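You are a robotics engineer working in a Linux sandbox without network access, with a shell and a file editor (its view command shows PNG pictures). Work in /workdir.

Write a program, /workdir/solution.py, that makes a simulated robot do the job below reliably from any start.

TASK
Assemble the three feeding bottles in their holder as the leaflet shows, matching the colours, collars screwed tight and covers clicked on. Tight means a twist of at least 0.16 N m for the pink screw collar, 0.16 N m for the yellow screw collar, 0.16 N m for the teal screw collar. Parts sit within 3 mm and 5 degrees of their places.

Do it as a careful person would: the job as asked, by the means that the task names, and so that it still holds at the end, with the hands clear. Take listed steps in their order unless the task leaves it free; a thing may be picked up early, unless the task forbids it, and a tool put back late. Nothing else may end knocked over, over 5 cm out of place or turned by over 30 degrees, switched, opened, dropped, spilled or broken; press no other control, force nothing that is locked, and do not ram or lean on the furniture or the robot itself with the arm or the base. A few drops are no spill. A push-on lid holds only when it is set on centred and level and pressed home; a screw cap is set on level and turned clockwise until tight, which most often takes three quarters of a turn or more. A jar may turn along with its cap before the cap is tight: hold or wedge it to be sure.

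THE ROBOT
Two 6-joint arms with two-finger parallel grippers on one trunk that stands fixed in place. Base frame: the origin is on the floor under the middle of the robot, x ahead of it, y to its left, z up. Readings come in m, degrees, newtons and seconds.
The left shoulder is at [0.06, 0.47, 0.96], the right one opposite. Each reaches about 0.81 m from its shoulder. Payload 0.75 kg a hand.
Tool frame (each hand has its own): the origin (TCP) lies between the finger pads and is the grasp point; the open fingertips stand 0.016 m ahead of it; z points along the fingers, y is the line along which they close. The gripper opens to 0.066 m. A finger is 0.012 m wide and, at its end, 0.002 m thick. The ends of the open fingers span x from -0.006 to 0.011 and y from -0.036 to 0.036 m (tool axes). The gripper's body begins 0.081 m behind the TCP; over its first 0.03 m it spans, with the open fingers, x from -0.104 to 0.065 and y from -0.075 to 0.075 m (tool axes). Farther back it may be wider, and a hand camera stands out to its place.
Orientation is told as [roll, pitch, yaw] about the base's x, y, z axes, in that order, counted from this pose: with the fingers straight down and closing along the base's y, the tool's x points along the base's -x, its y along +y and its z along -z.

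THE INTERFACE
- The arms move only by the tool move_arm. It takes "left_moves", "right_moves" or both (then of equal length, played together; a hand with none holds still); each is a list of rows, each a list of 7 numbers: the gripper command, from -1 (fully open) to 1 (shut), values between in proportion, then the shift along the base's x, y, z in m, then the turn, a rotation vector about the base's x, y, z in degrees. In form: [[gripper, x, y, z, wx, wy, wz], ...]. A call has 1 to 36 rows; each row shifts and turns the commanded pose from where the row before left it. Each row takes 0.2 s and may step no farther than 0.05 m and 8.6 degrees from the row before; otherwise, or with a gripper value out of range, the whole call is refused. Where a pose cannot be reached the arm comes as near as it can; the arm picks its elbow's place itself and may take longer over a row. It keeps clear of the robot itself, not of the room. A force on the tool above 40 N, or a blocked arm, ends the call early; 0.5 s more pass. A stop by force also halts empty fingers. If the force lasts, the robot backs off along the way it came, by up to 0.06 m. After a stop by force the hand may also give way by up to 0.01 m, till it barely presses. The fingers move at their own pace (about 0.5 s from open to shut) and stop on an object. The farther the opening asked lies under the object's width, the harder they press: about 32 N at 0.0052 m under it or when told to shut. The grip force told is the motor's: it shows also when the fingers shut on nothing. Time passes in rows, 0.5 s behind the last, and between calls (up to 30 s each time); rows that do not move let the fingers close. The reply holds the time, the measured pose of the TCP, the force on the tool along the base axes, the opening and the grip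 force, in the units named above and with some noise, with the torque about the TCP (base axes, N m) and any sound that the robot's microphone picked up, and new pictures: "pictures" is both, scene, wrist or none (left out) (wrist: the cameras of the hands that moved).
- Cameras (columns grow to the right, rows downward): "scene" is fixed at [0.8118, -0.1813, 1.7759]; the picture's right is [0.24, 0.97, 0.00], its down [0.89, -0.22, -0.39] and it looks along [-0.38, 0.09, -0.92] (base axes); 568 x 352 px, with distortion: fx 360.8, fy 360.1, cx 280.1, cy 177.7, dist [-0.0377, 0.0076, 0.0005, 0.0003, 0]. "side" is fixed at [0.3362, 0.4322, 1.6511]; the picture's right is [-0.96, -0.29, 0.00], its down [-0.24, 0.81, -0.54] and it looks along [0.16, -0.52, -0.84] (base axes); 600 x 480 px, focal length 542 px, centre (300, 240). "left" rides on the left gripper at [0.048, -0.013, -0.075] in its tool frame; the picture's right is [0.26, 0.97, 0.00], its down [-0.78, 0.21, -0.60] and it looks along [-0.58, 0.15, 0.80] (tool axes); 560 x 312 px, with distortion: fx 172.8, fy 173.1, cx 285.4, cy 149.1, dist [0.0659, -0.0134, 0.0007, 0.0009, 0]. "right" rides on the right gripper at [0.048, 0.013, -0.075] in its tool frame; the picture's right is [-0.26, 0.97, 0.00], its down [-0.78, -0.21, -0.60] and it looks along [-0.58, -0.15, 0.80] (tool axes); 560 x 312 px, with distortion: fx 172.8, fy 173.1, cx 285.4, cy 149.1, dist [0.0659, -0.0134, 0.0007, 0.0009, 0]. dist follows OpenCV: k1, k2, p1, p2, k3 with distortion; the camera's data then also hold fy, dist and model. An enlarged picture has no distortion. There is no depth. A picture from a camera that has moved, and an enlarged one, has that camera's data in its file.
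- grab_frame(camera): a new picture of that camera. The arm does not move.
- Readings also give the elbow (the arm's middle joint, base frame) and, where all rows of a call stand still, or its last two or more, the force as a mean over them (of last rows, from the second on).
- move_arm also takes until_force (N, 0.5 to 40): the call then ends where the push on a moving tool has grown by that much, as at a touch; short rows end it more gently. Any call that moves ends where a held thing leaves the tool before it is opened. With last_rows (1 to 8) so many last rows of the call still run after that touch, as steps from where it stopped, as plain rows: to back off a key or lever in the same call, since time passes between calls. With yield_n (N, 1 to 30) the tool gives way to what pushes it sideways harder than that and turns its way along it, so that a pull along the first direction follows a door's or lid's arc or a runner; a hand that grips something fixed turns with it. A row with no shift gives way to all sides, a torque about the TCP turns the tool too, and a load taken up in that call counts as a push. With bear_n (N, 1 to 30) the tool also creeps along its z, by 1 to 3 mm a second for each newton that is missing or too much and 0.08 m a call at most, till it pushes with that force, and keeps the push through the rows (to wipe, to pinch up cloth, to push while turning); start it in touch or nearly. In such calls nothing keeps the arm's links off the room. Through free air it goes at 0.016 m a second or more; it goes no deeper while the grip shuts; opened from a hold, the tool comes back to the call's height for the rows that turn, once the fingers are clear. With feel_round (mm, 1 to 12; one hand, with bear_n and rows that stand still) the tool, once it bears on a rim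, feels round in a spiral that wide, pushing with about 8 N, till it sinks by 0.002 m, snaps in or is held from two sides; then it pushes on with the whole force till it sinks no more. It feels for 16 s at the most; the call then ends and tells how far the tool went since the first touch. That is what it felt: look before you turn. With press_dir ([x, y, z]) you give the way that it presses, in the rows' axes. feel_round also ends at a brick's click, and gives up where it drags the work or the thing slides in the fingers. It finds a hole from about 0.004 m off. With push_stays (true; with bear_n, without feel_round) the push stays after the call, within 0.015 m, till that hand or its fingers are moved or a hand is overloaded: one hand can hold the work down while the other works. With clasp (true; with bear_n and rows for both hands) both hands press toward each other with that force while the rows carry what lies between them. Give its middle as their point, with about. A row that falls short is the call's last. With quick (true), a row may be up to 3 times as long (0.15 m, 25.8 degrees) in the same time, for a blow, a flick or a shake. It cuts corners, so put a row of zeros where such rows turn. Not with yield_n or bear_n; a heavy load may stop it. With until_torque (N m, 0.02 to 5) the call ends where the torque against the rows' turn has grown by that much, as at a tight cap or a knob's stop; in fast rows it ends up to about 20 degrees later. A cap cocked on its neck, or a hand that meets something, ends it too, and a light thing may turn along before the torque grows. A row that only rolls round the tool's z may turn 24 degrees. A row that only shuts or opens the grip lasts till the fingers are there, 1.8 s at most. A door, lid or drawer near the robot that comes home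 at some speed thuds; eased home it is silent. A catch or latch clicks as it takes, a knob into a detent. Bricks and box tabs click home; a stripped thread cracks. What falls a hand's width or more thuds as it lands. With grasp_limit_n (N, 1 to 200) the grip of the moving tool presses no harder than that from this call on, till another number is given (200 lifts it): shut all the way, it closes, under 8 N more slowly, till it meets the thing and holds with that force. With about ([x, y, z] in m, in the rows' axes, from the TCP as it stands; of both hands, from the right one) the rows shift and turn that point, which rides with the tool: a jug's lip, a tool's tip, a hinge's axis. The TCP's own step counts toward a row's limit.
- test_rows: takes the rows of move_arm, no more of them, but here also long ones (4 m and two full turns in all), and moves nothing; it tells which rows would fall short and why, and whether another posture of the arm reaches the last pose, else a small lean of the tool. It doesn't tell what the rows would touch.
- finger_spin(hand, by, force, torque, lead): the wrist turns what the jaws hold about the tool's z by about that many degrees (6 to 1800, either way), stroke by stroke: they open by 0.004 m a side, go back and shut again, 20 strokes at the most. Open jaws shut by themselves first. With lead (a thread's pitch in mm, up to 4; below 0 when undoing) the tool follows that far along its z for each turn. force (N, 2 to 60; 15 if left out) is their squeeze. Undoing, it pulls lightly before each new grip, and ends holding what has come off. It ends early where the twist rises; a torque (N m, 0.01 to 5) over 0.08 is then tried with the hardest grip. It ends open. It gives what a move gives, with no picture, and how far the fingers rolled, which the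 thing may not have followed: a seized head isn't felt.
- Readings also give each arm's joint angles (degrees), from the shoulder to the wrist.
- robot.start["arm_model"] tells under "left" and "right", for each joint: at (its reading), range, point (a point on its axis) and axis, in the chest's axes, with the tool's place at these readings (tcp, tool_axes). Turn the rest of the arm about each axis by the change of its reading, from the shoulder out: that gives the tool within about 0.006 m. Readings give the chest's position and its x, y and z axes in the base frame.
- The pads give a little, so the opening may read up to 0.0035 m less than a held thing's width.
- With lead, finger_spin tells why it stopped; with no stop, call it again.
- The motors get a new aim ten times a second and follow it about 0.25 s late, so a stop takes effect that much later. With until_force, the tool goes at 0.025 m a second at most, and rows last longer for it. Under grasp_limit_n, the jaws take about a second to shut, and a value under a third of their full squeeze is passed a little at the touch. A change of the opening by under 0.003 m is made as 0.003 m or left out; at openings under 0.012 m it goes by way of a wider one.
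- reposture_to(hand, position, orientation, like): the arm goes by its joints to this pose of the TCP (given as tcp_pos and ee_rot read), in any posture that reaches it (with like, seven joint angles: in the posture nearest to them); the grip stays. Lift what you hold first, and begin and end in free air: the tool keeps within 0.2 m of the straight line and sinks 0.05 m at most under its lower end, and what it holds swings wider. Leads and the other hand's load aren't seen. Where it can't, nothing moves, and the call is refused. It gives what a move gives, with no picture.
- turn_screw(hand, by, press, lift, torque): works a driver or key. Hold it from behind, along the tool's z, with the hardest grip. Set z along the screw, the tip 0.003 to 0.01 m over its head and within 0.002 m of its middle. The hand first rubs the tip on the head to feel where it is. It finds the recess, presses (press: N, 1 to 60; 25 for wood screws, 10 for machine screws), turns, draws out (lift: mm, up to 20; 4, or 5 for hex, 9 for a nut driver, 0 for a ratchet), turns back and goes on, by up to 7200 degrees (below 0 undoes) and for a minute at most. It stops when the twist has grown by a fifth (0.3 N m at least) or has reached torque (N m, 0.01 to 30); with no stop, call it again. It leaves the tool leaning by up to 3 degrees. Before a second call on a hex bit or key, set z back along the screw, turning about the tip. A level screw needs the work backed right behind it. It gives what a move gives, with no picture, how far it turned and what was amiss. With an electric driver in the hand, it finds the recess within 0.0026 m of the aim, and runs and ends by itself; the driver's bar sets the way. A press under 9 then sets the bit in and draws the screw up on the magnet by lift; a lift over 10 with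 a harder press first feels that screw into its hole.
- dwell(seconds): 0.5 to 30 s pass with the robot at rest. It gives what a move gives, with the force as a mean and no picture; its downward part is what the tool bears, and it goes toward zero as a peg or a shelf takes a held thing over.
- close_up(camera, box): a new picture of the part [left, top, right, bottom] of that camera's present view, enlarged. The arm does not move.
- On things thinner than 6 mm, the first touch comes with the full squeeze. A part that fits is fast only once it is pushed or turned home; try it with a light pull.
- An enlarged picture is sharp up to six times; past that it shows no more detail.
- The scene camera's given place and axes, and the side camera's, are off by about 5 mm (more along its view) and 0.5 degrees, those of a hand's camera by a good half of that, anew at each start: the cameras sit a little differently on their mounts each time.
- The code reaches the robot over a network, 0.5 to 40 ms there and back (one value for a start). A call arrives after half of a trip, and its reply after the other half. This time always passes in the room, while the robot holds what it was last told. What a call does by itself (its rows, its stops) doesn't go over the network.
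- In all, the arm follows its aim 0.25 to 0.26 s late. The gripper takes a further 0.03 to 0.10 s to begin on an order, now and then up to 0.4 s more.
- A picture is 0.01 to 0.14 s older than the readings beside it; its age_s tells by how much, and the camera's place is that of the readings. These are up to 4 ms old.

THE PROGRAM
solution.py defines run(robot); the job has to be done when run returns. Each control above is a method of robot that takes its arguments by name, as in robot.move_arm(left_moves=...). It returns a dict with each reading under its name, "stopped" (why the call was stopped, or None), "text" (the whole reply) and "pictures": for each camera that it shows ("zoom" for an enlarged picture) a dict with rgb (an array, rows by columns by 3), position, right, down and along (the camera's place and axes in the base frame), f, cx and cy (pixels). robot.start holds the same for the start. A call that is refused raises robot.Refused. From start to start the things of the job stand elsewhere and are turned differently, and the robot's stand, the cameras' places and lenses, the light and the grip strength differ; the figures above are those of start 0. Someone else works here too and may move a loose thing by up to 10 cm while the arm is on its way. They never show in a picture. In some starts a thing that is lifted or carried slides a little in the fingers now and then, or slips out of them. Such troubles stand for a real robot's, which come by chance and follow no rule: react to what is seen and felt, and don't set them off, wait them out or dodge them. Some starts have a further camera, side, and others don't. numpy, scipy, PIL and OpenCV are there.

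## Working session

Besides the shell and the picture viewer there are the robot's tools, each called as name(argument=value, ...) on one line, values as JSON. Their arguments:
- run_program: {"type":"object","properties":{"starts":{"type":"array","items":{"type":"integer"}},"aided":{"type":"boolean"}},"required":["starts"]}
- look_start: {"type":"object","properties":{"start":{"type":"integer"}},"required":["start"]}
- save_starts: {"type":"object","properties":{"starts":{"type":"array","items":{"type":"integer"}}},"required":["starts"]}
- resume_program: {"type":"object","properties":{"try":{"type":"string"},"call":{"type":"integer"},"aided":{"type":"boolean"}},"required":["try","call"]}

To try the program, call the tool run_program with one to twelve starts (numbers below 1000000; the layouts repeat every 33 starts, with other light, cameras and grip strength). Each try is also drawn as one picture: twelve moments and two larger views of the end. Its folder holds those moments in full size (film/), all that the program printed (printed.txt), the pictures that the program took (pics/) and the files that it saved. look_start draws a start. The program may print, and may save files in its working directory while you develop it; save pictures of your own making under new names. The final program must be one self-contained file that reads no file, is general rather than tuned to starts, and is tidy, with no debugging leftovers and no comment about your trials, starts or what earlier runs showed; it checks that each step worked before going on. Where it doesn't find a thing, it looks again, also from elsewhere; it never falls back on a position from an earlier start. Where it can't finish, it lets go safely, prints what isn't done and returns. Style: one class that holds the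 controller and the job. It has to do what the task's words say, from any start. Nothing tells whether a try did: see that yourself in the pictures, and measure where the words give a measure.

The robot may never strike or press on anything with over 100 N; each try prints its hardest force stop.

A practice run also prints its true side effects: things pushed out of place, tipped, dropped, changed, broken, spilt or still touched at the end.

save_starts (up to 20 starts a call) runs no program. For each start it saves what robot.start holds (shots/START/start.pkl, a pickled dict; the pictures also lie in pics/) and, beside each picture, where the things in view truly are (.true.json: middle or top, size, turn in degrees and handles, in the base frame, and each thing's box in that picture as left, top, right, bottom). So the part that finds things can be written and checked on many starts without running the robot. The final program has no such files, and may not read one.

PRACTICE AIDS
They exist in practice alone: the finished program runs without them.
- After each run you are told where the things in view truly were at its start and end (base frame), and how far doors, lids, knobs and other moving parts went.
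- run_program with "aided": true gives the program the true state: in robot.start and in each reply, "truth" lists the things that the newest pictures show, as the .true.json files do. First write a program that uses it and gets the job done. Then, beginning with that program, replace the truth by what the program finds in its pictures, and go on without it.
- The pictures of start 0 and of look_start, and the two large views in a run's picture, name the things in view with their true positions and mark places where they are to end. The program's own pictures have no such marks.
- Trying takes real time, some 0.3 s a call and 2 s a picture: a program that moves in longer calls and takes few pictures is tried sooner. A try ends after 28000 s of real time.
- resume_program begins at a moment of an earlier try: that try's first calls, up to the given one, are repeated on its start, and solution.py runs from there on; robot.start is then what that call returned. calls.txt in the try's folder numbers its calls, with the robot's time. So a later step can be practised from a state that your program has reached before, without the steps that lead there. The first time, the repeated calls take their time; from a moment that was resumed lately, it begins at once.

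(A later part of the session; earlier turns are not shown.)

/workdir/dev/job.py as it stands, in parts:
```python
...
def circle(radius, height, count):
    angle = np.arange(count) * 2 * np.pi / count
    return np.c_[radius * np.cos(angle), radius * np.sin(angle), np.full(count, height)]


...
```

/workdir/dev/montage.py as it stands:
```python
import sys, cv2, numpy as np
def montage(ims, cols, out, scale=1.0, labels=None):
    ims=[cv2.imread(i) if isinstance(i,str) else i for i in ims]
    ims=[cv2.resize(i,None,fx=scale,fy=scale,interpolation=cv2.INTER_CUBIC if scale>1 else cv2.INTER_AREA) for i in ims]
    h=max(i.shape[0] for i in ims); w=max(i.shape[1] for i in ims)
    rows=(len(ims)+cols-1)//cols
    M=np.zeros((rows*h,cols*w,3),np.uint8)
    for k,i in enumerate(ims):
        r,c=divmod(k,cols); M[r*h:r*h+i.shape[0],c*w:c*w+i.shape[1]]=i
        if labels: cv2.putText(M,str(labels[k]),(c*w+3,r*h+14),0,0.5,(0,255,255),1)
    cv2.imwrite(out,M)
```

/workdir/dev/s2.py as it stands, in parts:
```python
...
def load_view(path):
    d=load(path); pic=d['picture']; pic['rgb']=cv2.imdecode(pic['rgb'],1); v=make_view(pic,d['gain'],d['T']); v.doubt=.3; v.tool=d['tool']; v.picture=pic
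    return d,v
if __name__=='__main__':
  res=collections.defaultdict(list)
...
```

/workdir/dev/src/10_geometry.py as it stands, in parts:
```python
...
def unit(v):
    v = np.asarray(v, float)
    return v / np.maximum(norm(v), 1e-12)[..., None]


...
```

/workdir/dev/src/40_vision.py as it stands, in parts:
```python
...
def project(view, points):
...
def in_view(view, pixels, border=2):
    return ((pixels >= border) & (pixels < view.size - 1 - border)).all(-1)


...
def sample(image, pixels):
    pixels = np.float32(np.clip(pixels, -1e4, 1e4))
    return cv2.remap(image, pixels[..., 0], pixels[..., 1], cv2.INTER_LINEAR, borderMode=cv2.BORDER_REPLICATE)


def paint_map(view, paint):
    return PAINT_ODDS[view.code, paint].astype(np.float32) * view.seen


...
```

View /workdir/dev/v/m1.png

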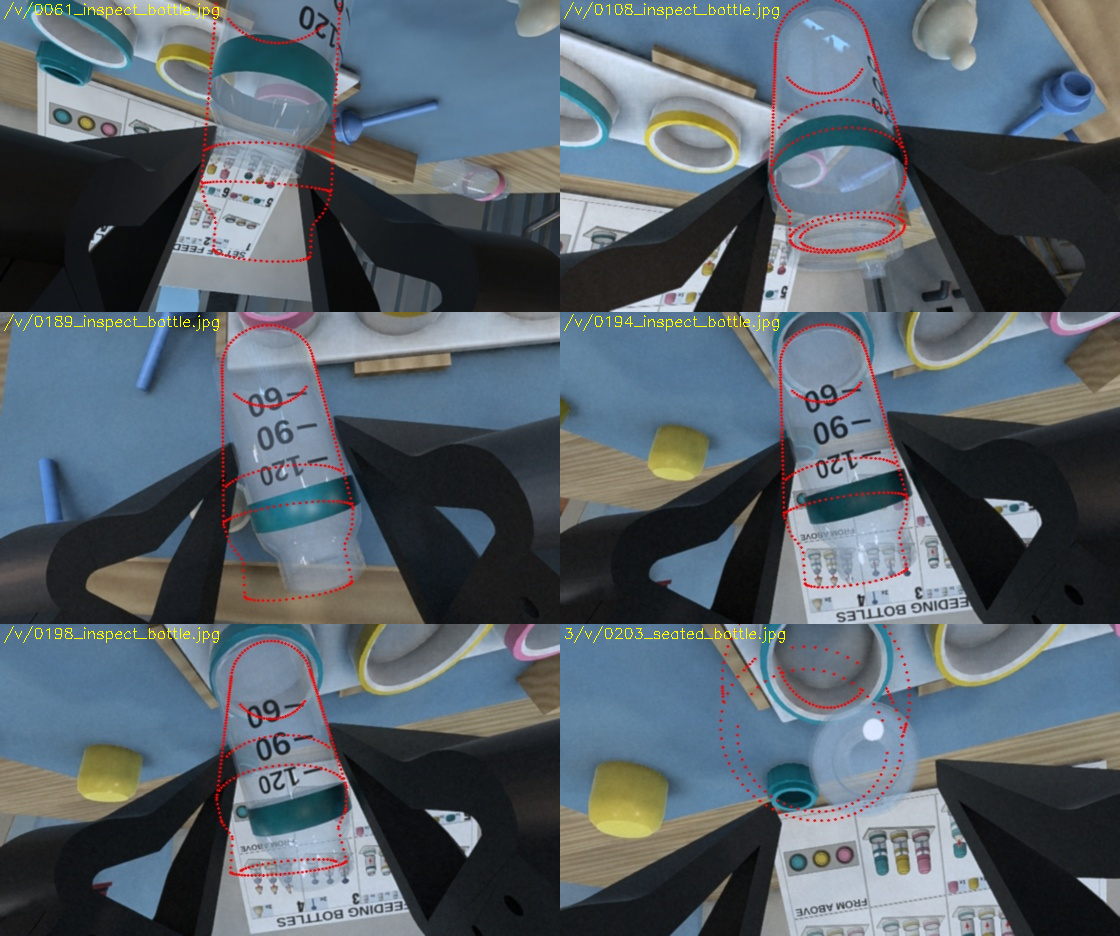

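```bash
cd /workdir/dev; cat > s3.py <<'E'
from s2 import *
from montage import montage
BAND=np.vstack([circle(r*MM,h*MM,24) for r,h in ((25,66.5),(25,72),(25,76),(25,80),(24,85.5))])
def band_match(view, shape, poses):
    points = BAND @ np.swapaxes(poses[:, :3, :3], 1, 2) + poses[:, None, :3, 3]
    outward = unit(BAND * [1, 1, 0]) @ np.swapaxes(poses[:, :3, :3], 1, 2)
    facing = (outward * unit(view.T[:3, 3] - points)).sum(-1) > 0.2
    pixels = project(view, points)
    seen = facing * in_view(view, pixels) * sample(view.seen, pixels)
    colour = sample(paint_map(view, shape.paint.max()), pixels) * seen
    inside = np.abs(BAND[:, 2] - 0.076) < 0.006
    hit = colour[:, inside].sum(1) - 1.5 * colour[:, ~inside].sum(1)
    return hit / np.maximum(facing[:, inside].sum(1), 6), hit / np.maximum(seen[:, inside].sum(1), 6), seen[:, inside].sum(1)
if __name__=='__main__':
  for pat in sys.argv[1:]:
    out=[]
    for f in sorted(glob.glob('../runs/02[12]_*/v/*_%s_bottle.pkl'%pat)):
        d,v=load_view(f); shape,T=d['bodies'][0]
        a,b,n=band_match(v,shape,T[None]); out.append((b[0],f[17:20]+'/'+f[23:27],a[0],n[0]))
    out.sort(); print(pat,len(out),np.percentile([o[0] for o in out],[10,25,50,90]).round(2)); print(' '.join('%s:%.2f/%.2f(%d)'%(o[1],o[0],o[2],o[3]) for o in out[:32]))
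E
python s3.py inspect locate seated
```

```text
inspect 177 [0.6  0.85 0.9  0.95]
113/0192:-0.14/-0.12(19) 113/0108:-0.07/-0.06(22) 113/0198:-0.05/-0.04(17) 113/0069:-0.02/-0.02(19) 113/0075:-0.00/-0.00(18) 102/0102:0.00/0.00(0) 102/0104:0.00/0.00(0) 113/0061:0.00/0.00(17) 113/0077:0.00/0.00(20) 113/0194:0.02/0.02(20) 100/0088:0.04/0.04(20) 113/0189:0.06/0.05(19) 113/0063:0.06/0.04(17) 100/0112:0.22/0.22(20) 102/0100:0.43/0.42(11) 102/0083:0.55/0.55(20) 102/0085:0.57/0.57(20) 100/0108:0.59/0.59(21) 102/0081:0.60/0.60(20) 109/0129:0.63/0.63(23) 109/0171:0.64/0.64(15) 109/0173:0.66/0.65(15) 100/0084:0.67/0.67(20) 100/0064:0.71/0.67(22) 100/0060:0.74/0.65(21) 100/0062:0.77/0.69(21) 114/0059:0.78/0.76(23) 104/0103:0.78/0.73(22) 108/0082:0.79/0.69(23) 100/0086:0.79/0.79(20) 112/0116:0.81/0.78(23) 110/0070:0.82/0.79(26)
locate 114 [0.82 0.9  0.92 0.95]
113/0349:-0.06/-0.06(23) 113/0347:-0.06/-0.06(20) 113/0351:-0.01/-0.01(20) 113/0353:0.00/0.00(20) 113/0504:0.05/0.05(23) 113/0275:0.08/0.08(23) 113/0502:0.09/0.09(26) 113/0500:0.22/0.17(23) 113/0428:0.26/0.22(22) 115/0110:0.60/0.60(20) 102/0095:0.64/0.64(19) 110/0078:0.82/0.82(21) 102/0093:0.82/0.82(20) 109/0164:0.84/0.84(22) 115/0112:0.84/0.84(19) 101/0055:0.87/0.87(20) 113/0052:0.88/0.85(23) 107/0099:0.88/0.88(23) 108/0075:0.88/0.88(26) 108/0116:0.88/0.88(23) 115/0114:0.88/0.88(20) 107/0097:0.88/0.88(23) 114/0054:0.88/0.88(23) 111/0055:0.89/0.89(23) 113/0050:0.89/0.87(26) 113/0102:0.89/0.89(23) 102/0054:0.89/0.89(23) 102/0076:0.89/0.89(20) 101/0091:0.90/0.90(29) 108/0114:0.90/0.90(20) 115/0058:0.90/0.90(23) 112/0055:0.90/0.90(25)
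seated 44 [0.24 0.85 0.87 0.93]
113/0273:-0.00/-0.00(0) 113/0203:0.00/0.00(0) 113/0345:0.00/0.00(0) 113/0426:0.00/0.00(0) 113/0498:0.00/0.00(0) 115/0133:0.79/0.79(20) 101/0070:0.79/0.79(20) 101/0109:0.82/0.82(23) 112/0104:0.84/0.84(20) 100/0096:0.85/0.85(20) 114/0096:0.85/0.85(23) 114/0118:0.85/0.85(20) 110/0120:0.85/0.85(20) 110/0098:0.85/0.85(22) 101/0089:0.86/0.86(18) 108/0131:0.86/0.86(20) 112/0141:0.86/0.86(21) 102/0091:0.86/0.86(20) 114/0072:0.86/0.86(20) 109/0139:0.87/0.87(20) 107/0070:0.87/0.87(21) 109/0160:0.87/0.87(23) 105/0094:0.87/0.87(20) 102/0134:0.87/0.86(26) 100/0119:0.87/0.87(20) 100/0072:0.88/0.88(22) 115/0154:0.88/0.88(23) 111/0115:0.88/0.88(20) 111/0095:0.88/0.88(23) 105/0116:0.89/0.89(18) 115/0108:0.89/0.89(23) 108/0070:0.89/0.89(23)
```

```bash
cd /workdir; wc -l dev/src/*; ls runs | tail -20
```

```text
   128 dev/src/10_geometry.py
    60 dev/src/20_colours.py
   119 dev/src/30_shapes.py
   488 dev/src/40_vision.py
   117 dev/src/50_hand.py
   404 dev/src/60_job.py
   198 dev/src/70_plan.py
   494 dev/src/80_act.py
  2008 total
015_start49
016_start49
017_start49
018_start49
019_start49
020_start49
021_start100
021_start101
021_start102
021_start104
021_start105
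021_start107
022_start108
022_start109
022_start110
022_start111
022_start112
022_start113
022_start114
022_start115
```

```bash
cd /workdir/dev; cat src/10_geometry.py src/20_colours.py src/30_shapes.py
```

```text
from functools import cache
from itertools import product
from types import SimpleNamespace as Record

import cv2
import numpy as np
from scipy.optimize import least_squares
from scipy.spatial.transform import Rotation

MM = 1e-3
DEG = np.pi / 180
UP = np.array([0.0, 0.0, 1.0])
HANDS = ("left", "right")
COLOURS = ("pink", "yellow", "teal")
STEPS = ("bottle", "tube", "teat", "collar", "cover")


# ---------------------------------------------------------------- geometry

def norm(v):
    return np.linalg.norm(v, axis=-1)


def unit(v):
    v = np.asarray(v, float)
    return v / np.maximum(norm(v), 1e-12)[..., None]


def frame(position=(0, 0, 0), rotation=np.eye(3)):
    """4 x 4 pose; both arguments may be stacks."""
    position = np.asarray(position, float)
    T = np.zeros(np.broadcast_shapes(position.shape[:-1], rotation.shape[:-2]) + (4, 4))
    T[..., :3, :3], T[..., :3, 3], T[..., 3, 3] = rotation, position, 1
    return T


def turn(axis, angle):
    """Pose turned about the x (0), y (1) or z (2) axis; the angle may be an array."""
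    i, j = (axis + 1) % 3, (axis + 2) % 3
    T = np.tile(np.eye(4), np.shape(angle) + (1, 1))
    T[..., i, i] = T[..., j, j] = np.cos(angle)
    T[..., j, i], T[..., i, j] = np.sin(angle), -np.sin(angle)
    return T


def inverse(T):
    R = np.swapaxes(T[..., :3, :3], -1, -2)
    return frame(-(R @ T[..., :3, 3:])[..., 0], R)


def apply(T, points):
    return points @ T[:3, :3].T + T[:3, 3]


def rotation(vector):
    return Rotation.from_rotvec(vector).as_matrix()


def difference(T, T0):
    """Shift and rotation vector, in world axes, that take T0 to T."""
    return np.r_[T[:3, 3] - T0[:3, 3], Rotation.from_matrix(T[:3, :3] @ T0[:3, :3].T).as_rotvec()]


def displaced(T, step):
    return frame(T[:3, 3] + step[:3], rotation(step[3:]) @ T[:3, :3])


def axis_frame(position, axis):
    """A pose whose z is the axis."""
    axis = unit(axis)
    x = unit(np.cross([0, 1, 0] if abs(axis[1]) < 0.9 else [1, 0, 0], axis))
    return frame(position, np.c_[x, np.cross(axis, x), axis])


def respun(T, like):
    """Pose T, turned about its own z to lie closest to another pose."""
    M = T[:3, :3].T @ like[:3, :3]
    return T @ turn(2, np.arctan2(M[1, 0] - M[0, 1], M[0, 0] + M[1, 1]))


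def angle_between(a, b):
    return np.arccos(np.clip(unit(a) @ unit(b), -1, 1))


# ---------------------------------------------------------------- the arm

UPPER_ARM, FOREARM, HAND_LENGTH = np.array([0.06, 0.0, 0.3]), 0.3, 0.2
JOINT_STIFFNESS = np.array([65, 400, 340, 16, 55, 16])


def forward(q):
    """Tool pose, seen from the shoulder, for joint angles q (..., 6)."""
    q = np.moveaxis(np.asarray(q), -1, 0)
    return (turn(2, q[0]) @ turn(1, q[1]) @ frame(UPPER_ARM) @ turn(1, q[2]) @ frame(UP * FOREARM)
            @ turn(2, q[3]) @ turn(1, q[4]) @ turn(2, q[5]) @ frame(UP * HAND_LENGTH))


def solve_joints(T):
    """Elbow-up joint angles for tool poses seen from the shoulder; NaN where out of reach."""
    wrist = T[..., :3, 3] - HAND_LENGTH * T[..., :3, 2]
    upper, crook = norm(UPPER_ARM), np.arctan2(UPPER_ARM[0], UPPER_ARM[2])
    cosine = (norm(wrist) ** 2 - upper ** 2 - FOREARM ** 2) / (2 * upper * FOREARM)
    bend = np.arccos(np.where(np.abs(cosine) < 1, cosine, np.nan))
    waist = np.arctan2(wrist[..., 1], wrist[..., 0])
    shoulder = (np.arctan2(norm(wrist[..., :2]), wrist[..., 2]) - crook
                - np.arctan2(FOREARM * np.sin(bend), upper + FOREARM * np.cos(bend)))
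    M = turn(1, -shoulder - bend - crook) @ turn(2, -waist) @ T
    return np.stack([waist, shoulder, bend + crook, np.arctan2(M[..., 1, 2], M[..., 0, 2]),
                     np.arccos(np.clip(M[..., 2, 2], -1, 1)), np.arctan2(M[..., 2, 1], -M[..., 2, 0])], -1)


def jacobian_of(q):
    return np.array([difference(T, forward(q)) for T in forward(q + np.eye(6) * 1e-5)]).T / 1e-5


def tool_pose(position, heading, tilt, roll=0.0):
    """Fingers down, then tilted toward the heading; at roll 0 the hand camera is underneath."""
    return frame(position) @ turn(2, heading) @ turn(1, np.pi - tilt) @ turn(2, roll)


def bend(q, force):
    """How far the soft joints must be commanded beyond posture q for the tool to exert a force."""
    return jacobian_of(q)[:3].T @ force / JOINT_STIFFNESS


def dead_band(q):
    """Half the play that friction leaves between each joint and its command."""
    return np.array([0.08, 0.58 + 1.02 * abs(np.sin(q[1] + 0.2)), 0.25, 0.12, 0.12, 0.08]) * DEG


# ---------------------------------------------------------------- colours

PAINTS = ("any", "other", "mat", "wood", "white", "dark", "glass", "cream", "blue",
          *COLOURS, *("pale " + colour for colour in COLOURS))
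PAINT = {name: index for index, name in enumerate(PAINTS)}
MAT_RGB = np.array([95.0, 130.0, 160.0])
# Paint, weight, then mean, spread and correlations of its tint, in a picture balanced on the mat.
TINTS = (
    ("mat", 4, (-0.294, 0.199, -0.02), (0.023, 0.021, 0.12), (-0.19, -0.11, -0.11)),
    ("wood", 4, (0.075, -0.173, 0.07), (0.025, 0.029, 0.15), (-0.44, -0.38, 0.26)),
    ("white", 1.5, (-0.084, 0.078, 0.36), (0.022, 0.022, 0.13), (-0.23, 0.10, -0.14)),
    ("dark", 4, (-0.062, 0.063, -1.31), (0.129, 0.110, 0.28), (-0.79, -0.23, 0.19)),
    ("glass", 1.5, (-0.212, 0.168, 0.02), (0.039, 0.026, 0.13), (-0.54, 0.07, -0.08)),
    ("glass", 0.6, (-0.054, 0.031, 0.06), (0.045, 0.058, 0.13), (-0.79, -0.19, 0.09)),
    ("cream", 1, (-0.036, -0.028, 0.21), (0.035, 0.035, 0.18), (-0.66, -0.08, 0.09)),
    ("cream", 0.3, (-0.004, -0.068, -0.05), (0.032, 0.038, 0.2), (-0.8, 0, 0)),
    ("blue", 1, (-0.383, 0.376, -0.05), (0.055, 0.048, 0.21), (-0.77, 0.21, -0.40)),
    ("pink", 1, (0.381, 0.282, -0.30), (0.096, 0.039, 0.20), (0.50, -0.33, -0.31)),
    ("pale pink", 1, (0.233, 0.214, -0.01), (0.047, 0.029, 0.24), (0.08, -0.17, -0.44)),
    ("pale pink", 0.3, (0.223, 0.223, 0.13), (0.080, 0.041, 0.12), (0.84, -0.37, -0.40)),
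    ("yellow", 1, (0.059, -0.842, 0.03), (0.049, 0.330, 0.20), (-0.74, -0.09, -0.03)),
    ("pale yellow", 1, (0.020, -0.606, 0.23), (0.036, 0.094, 0.20), (-0.58, -0.18, -0.14)),
    ("pale yellow", 0.3, (-0.001, -0.411, 0.38), (0.031, 0.192, 0.10), (-0.56, 0.09, -0.12)),
    ("teal", 1, (-0.911, 0.159, -0.15), (0.277, 0.036, 0.23), (-0.44, 0.17, -0.18)),
    ("pale teal", 1, (-0.675, 0.142, 0.08), (0.057, 0.023, 0.23), (-0.04, -0.30, -0.26)),
    ("pale teal", 0.3, (-0.588, 0.139, 0.17), (0.180, 0.023, 0.11), (-0.60, 0.17, -0.20)),
)
TINT_LOW, TINT_STEP, TINT_COUNT = np.float32([-1.5, -1.5, -2.0]), np.float32([0.0125, 0.0125, 0.14]), (176, 176, 21)


def tint_code(rgb):
    """Row of PAINT_ODDS for each colour: log red/green, log blue/green and log brightness, binned."""
    red, green, blue = np.moveaxis(np.log((rgb + 8) / 138), -1, 0)
    bins = ((np.stack([red - green, blue - green, green], -1) - TINT_LOW) / TINT_STEP + 0.5).astype(np.int32)
    return np.ravel_multi_index(tuple(np.moveaxis(bins, -1, 0)), TINT_COUNT, mode="clip").astype(np.int32)


def paint_odds():
    """For every tint, the chance that it belongs to each paint."""
    tints = np.indices(TINT_COUNT, np.float32).reshape(3, -1).T * TINT_STEP + TINT_LOW
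    odds = np.zeros((len(PAINTS), len(tints)), np.float32)
    for paint, weight, mean, spread, (ab, ac, bc) in TINTS:
        lit = (weight, mean, np.outer(spread, spread) * [[1, ab, ac], [ab, 1, bc], [ac, bc, 1]])
        shaded = (weight / 4, mean - 0.6 * UP, lit[2] * [[1.5, 1.5, 0], [1.5, 1.5, 0], [0, 0, 0]] + np.diag(0.08 * UP))
        for share, middle, covariance in (lit,) if paint in ("dark", "glass", "white") else (lit, shaded):
            root = np.linalg.cholesky(covariance)
            z = (tints - np.float32(middle)) @ np.float32(np.linalg.inv(root).T)
            odds[PAINT[paint]] += share / np.prod(np.diag(root)) * (1 + (z * z).sum(1) / 6) ** -4.5
    odds /= odds.sum(0) + 0.3
    for colour in COLOURS:
        strong, pale = odds[PAINT[colour]], odds[PAINT["pale " + colour]]
        strong[:], pale[:] = strong + 0.7 * pale, pale + 0.7 * strong
    odds[PAINT["glass"]] += odds[PAINT["white"]]
    odds[PAINT["any"]] = 1
    return odds.T.astype(np.float16)


PAINT_ODDS = paint_odds()


# ---------------------------------------------------------------- shapes

GRAIN = 0.25 * MM
GLASS_FLOOR = (24.5 * MM, 3 * MM)


def lathe(paint, profile, anchor=None):
    """A turned shape from its section: (radius, height[, paint from here on]) in mm, anticlockwise."""
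    start = np.array([corner[:2] for corner in profile]) * MM
    end = np.roll(start, -1, 0)
    along = unit(end - start)
    radius, height = start.max(0)
    section = np.zeros((int(height / GRAIN) + 4, int(radius / GRAIN) + 3), np.uint8)
    cv2.fillPoly(section, [np.int32((start / GRAIN + [0, 1]) * 16)], 1, shift=4)
    section[0] = 0
    envelope = np.maximum.accumulate(section[:, ::-1], 1)[:, ::-1]
    field = cv2.distanceTransform(1 - envelope, cv2.DIST_L2, 5) - cv2.distanceTransform(envelope, cv2.DIST_L2, 5)
    opaque = section.copy()
    if paint == "glass":
        band = next(index for index, corner in enumerate(profile) if len(corner) > 2)
        opaque[:] = 0
        opaque[int(start[band, 1] / GRAIN):int(end[band, 1] / GRAIN), -9:-2] = 1
    skin = [circle(*(a + (b - a) * share), int(1000 * max(a[0], b[0])) + 4)
            for a, b in zip(start, end) if b[1] > a[1]
            for share in np.linspace(0, 1, int(norm(b - a) / 0.008) + 2)]
    return Record(start=start, end=end, along=along, normal=np.c_[along[:, 1], -along[:, 0]],
                  paint=np.array([PAINT[corner[2] if len(corner) > 2 else paint] for corner in profile]),
                  main_paint=PAINT[paint], radius=radius, height=height, section=section, opaque=opaque,
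                  field=field * GRAIN, middle=UP * height / 2, anchor=UP * (anchor * MM if anchor else height / 2),
                  skin=np.unique(np.vstack(skin).round(5), axis=0), stencils={})


def circle(radius, height, count):
    angle = np.arange(count) * 2 * np.pi / count
    return np.c_[radius * np.cos(angle), radius * np.sin(angle), np.full(count, height)]


def section_cells(shape, points):
    row = np.clip(points[..., 2] / GRAIN + 1.5, 0, shape.section.shape[0] - 1).astype(int)
    column = np.minimum(np.hypot(points[..., 0], points[..., 1]) / GRAIN + 0.5, shape.section.shape[1] - 1)
    return row, column.astype(int)


def shape_distance(shape, points):
    """Distance of points (in the shape's frame) from its outside; negative within."""
    radial = np.maximum(np.hypot(points[..., 0], points[..., 1]) - shape.radius, 0)
    axial = np.maximum(np.abs(points[..., 2] - shape.height / 2) - shape.height / 2, 0)
    inner = shape.field[section_cells(shape, points)]
    return np.where(radial + axial > 0, np.hypot(radial + np.maximum(inner, 0), axial), inner)


def box_distance(points, middle, half):
    outside = np.abs(points - middle) - half
    return norm(np.maximum(outside, 0)) + np.minimum(outside.max(-1), 0)


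def make_shape(kind, colour):
    if kind == "bottle":
        return lathe("glass", [(0, 0), (22.5, 0), (24.8, 2), (25, 70, colour), (25.1, 82), (23, 89), (18.7, 95),
                               (18.7, 106), (15.6, 106), (15.6, 96), (0, 96)])
    if kind == "tube":
        return lathe("blue", [(0, 0), (2.8, 0), (3.9, 1.2), (3.9, 61), (15.2, 71.2), (15.2, 76.2), (18.1, 76.2),
                              (18.1, 78.8), (12.8, 78.8), (12.8, 87.2), (9.8, 87.2), (9.8, 76), (0, 66)], anchor=76)
    if kind == "teat":
        return lathe("cream", [(13.5, 0), (18.3, 0), (18.3, 2.5), (15.1, 2.5), (15.1, 11), (14, 17), (10.5, 23),
                               (6.5, 27.5), (5.2, 31), (5.9, 36), (5.2, 39.7), (3, 42.3), (0, 43), (0, 28),
                               (13.5, 14)], anchor=14)
    if kind == "collar":
        return lathe(colour, [(19.7, 0), (23.6, 0), (23.6, 17), (20, 17), (20, 23), (15.75, 23), (15.75, 16.7),
                              (19.7, 16.7)])
    if kind == "cover":
        return lathe("pale " + colour, [(20.5, 0), (23.1, 0), (22.5, 31), (20.6, 41), (15.9, 47), (0, 47), (0, 44),
                                        (20.5, 30)])
    return lathe("white", [(25.3, 0), (30.2, 0), (30.2, 14, colour), (30.7, 14, colour), (30.7, 23.3, colour),
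                           (28, 23.3), (25.3, 20.5)])


SHAPES = {(kind, colour): make_shape(kind, colour) for kind in STEPS + ("ring",)
          for colour in ((None,) if kind in ("tube", "teat") else COLOURS)}
# How each kind of part can rest: its usual tilt from upright, and the range on uneven ground (degrees).
# Tilts under 60 degrees need something to lean on.
RESTS = {"bottle": ((0, 0, 0), (90, 81, 99)),
         "tube": ((0, 0, 0), (79, 67, 91), (44, 36, 60), (180, 180, 180)),
         "teat": ((0, 0, 0), (25, 16, 31), (111, 99, 126)),
         "collar": ((0, 0, 0), (20, 14, 26), (90, 90, 90), (180, 180, 180)),
         "cover": ((0, 0, 0), (20, 14, 26), (91, 79, 103), (180, 180, 180))}

# The work board, from the middle of its mat: boxes as (middle, half size), and the holder's rings.
BOARD_THICKNESS = 0.012
TABLE = (np.array([0.14, 0, -0.012]), np.array([0.345, 0.605, 0]))
BOARD = (np.array([0, 0, -0.006]), np.array([0.16, 0.35, 0.006]))
HOLDER = (np.array([0.025, 0, 0.00375]), np.array([0.042, 0.122, 0.00375]))
JIG = (np.array([0.025, 0, 0.004]), np.array([0.054, 0.134, 0.004]))
RACK = (np.array([0.1, 0.22, 0.021]), np.array([0.016, 0.086, 0.021]))
RING_PLACES = {colour: frame([0.025, 0.08 * (1 - index), 0.009]) for index, colour in enumerate(COLOURS)}
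LEAFLET_SIZE, LEAFLET_SLOPE = (0.3, 0.42), 61 * DEG


def ground_height(points, supports):
    """Height of the table, or of the supports on it, under points given in the board's frame."""
    ground = np.full(points.shape[:-1], -BOARD_THICKNESS)
    for middle, half in supports:
        ground[(np.abs(points - middle) < half - 2 * MM)[..., :2].all(-1)] = middle[2] + half[2]
    return ground


def resting_pose(shape, anchor, heading, tilts, board, supports=None):
    """Of these tilts, the one at which the shape lies lowest over the anchor, on the supports or on level ground."""
    poses = frame(anchor) @ turn(2, heading) @ turn(1, np.asarray(tilts) * DEG) @ frame(-shape.anchor)
    local = inverse(board) @ poses
    points = shape.skin @ np.swapaxes(local[:, :3, :3], 1, 2) + local[:, None, :3, 3]
    if supports is None:
        ground = ground_height(apply(inverse(board), anchor), (BOARD, JIG))
    else:
        ground = ground_height(points, supports)
    poses[:, 2, 3] += (ground - points[..., 2]).max(1)
    return poses[np.argmin(poses[:, 2, 3] + poses[:, 2, 2] * 0.8 * shape.anchor[2])]
```

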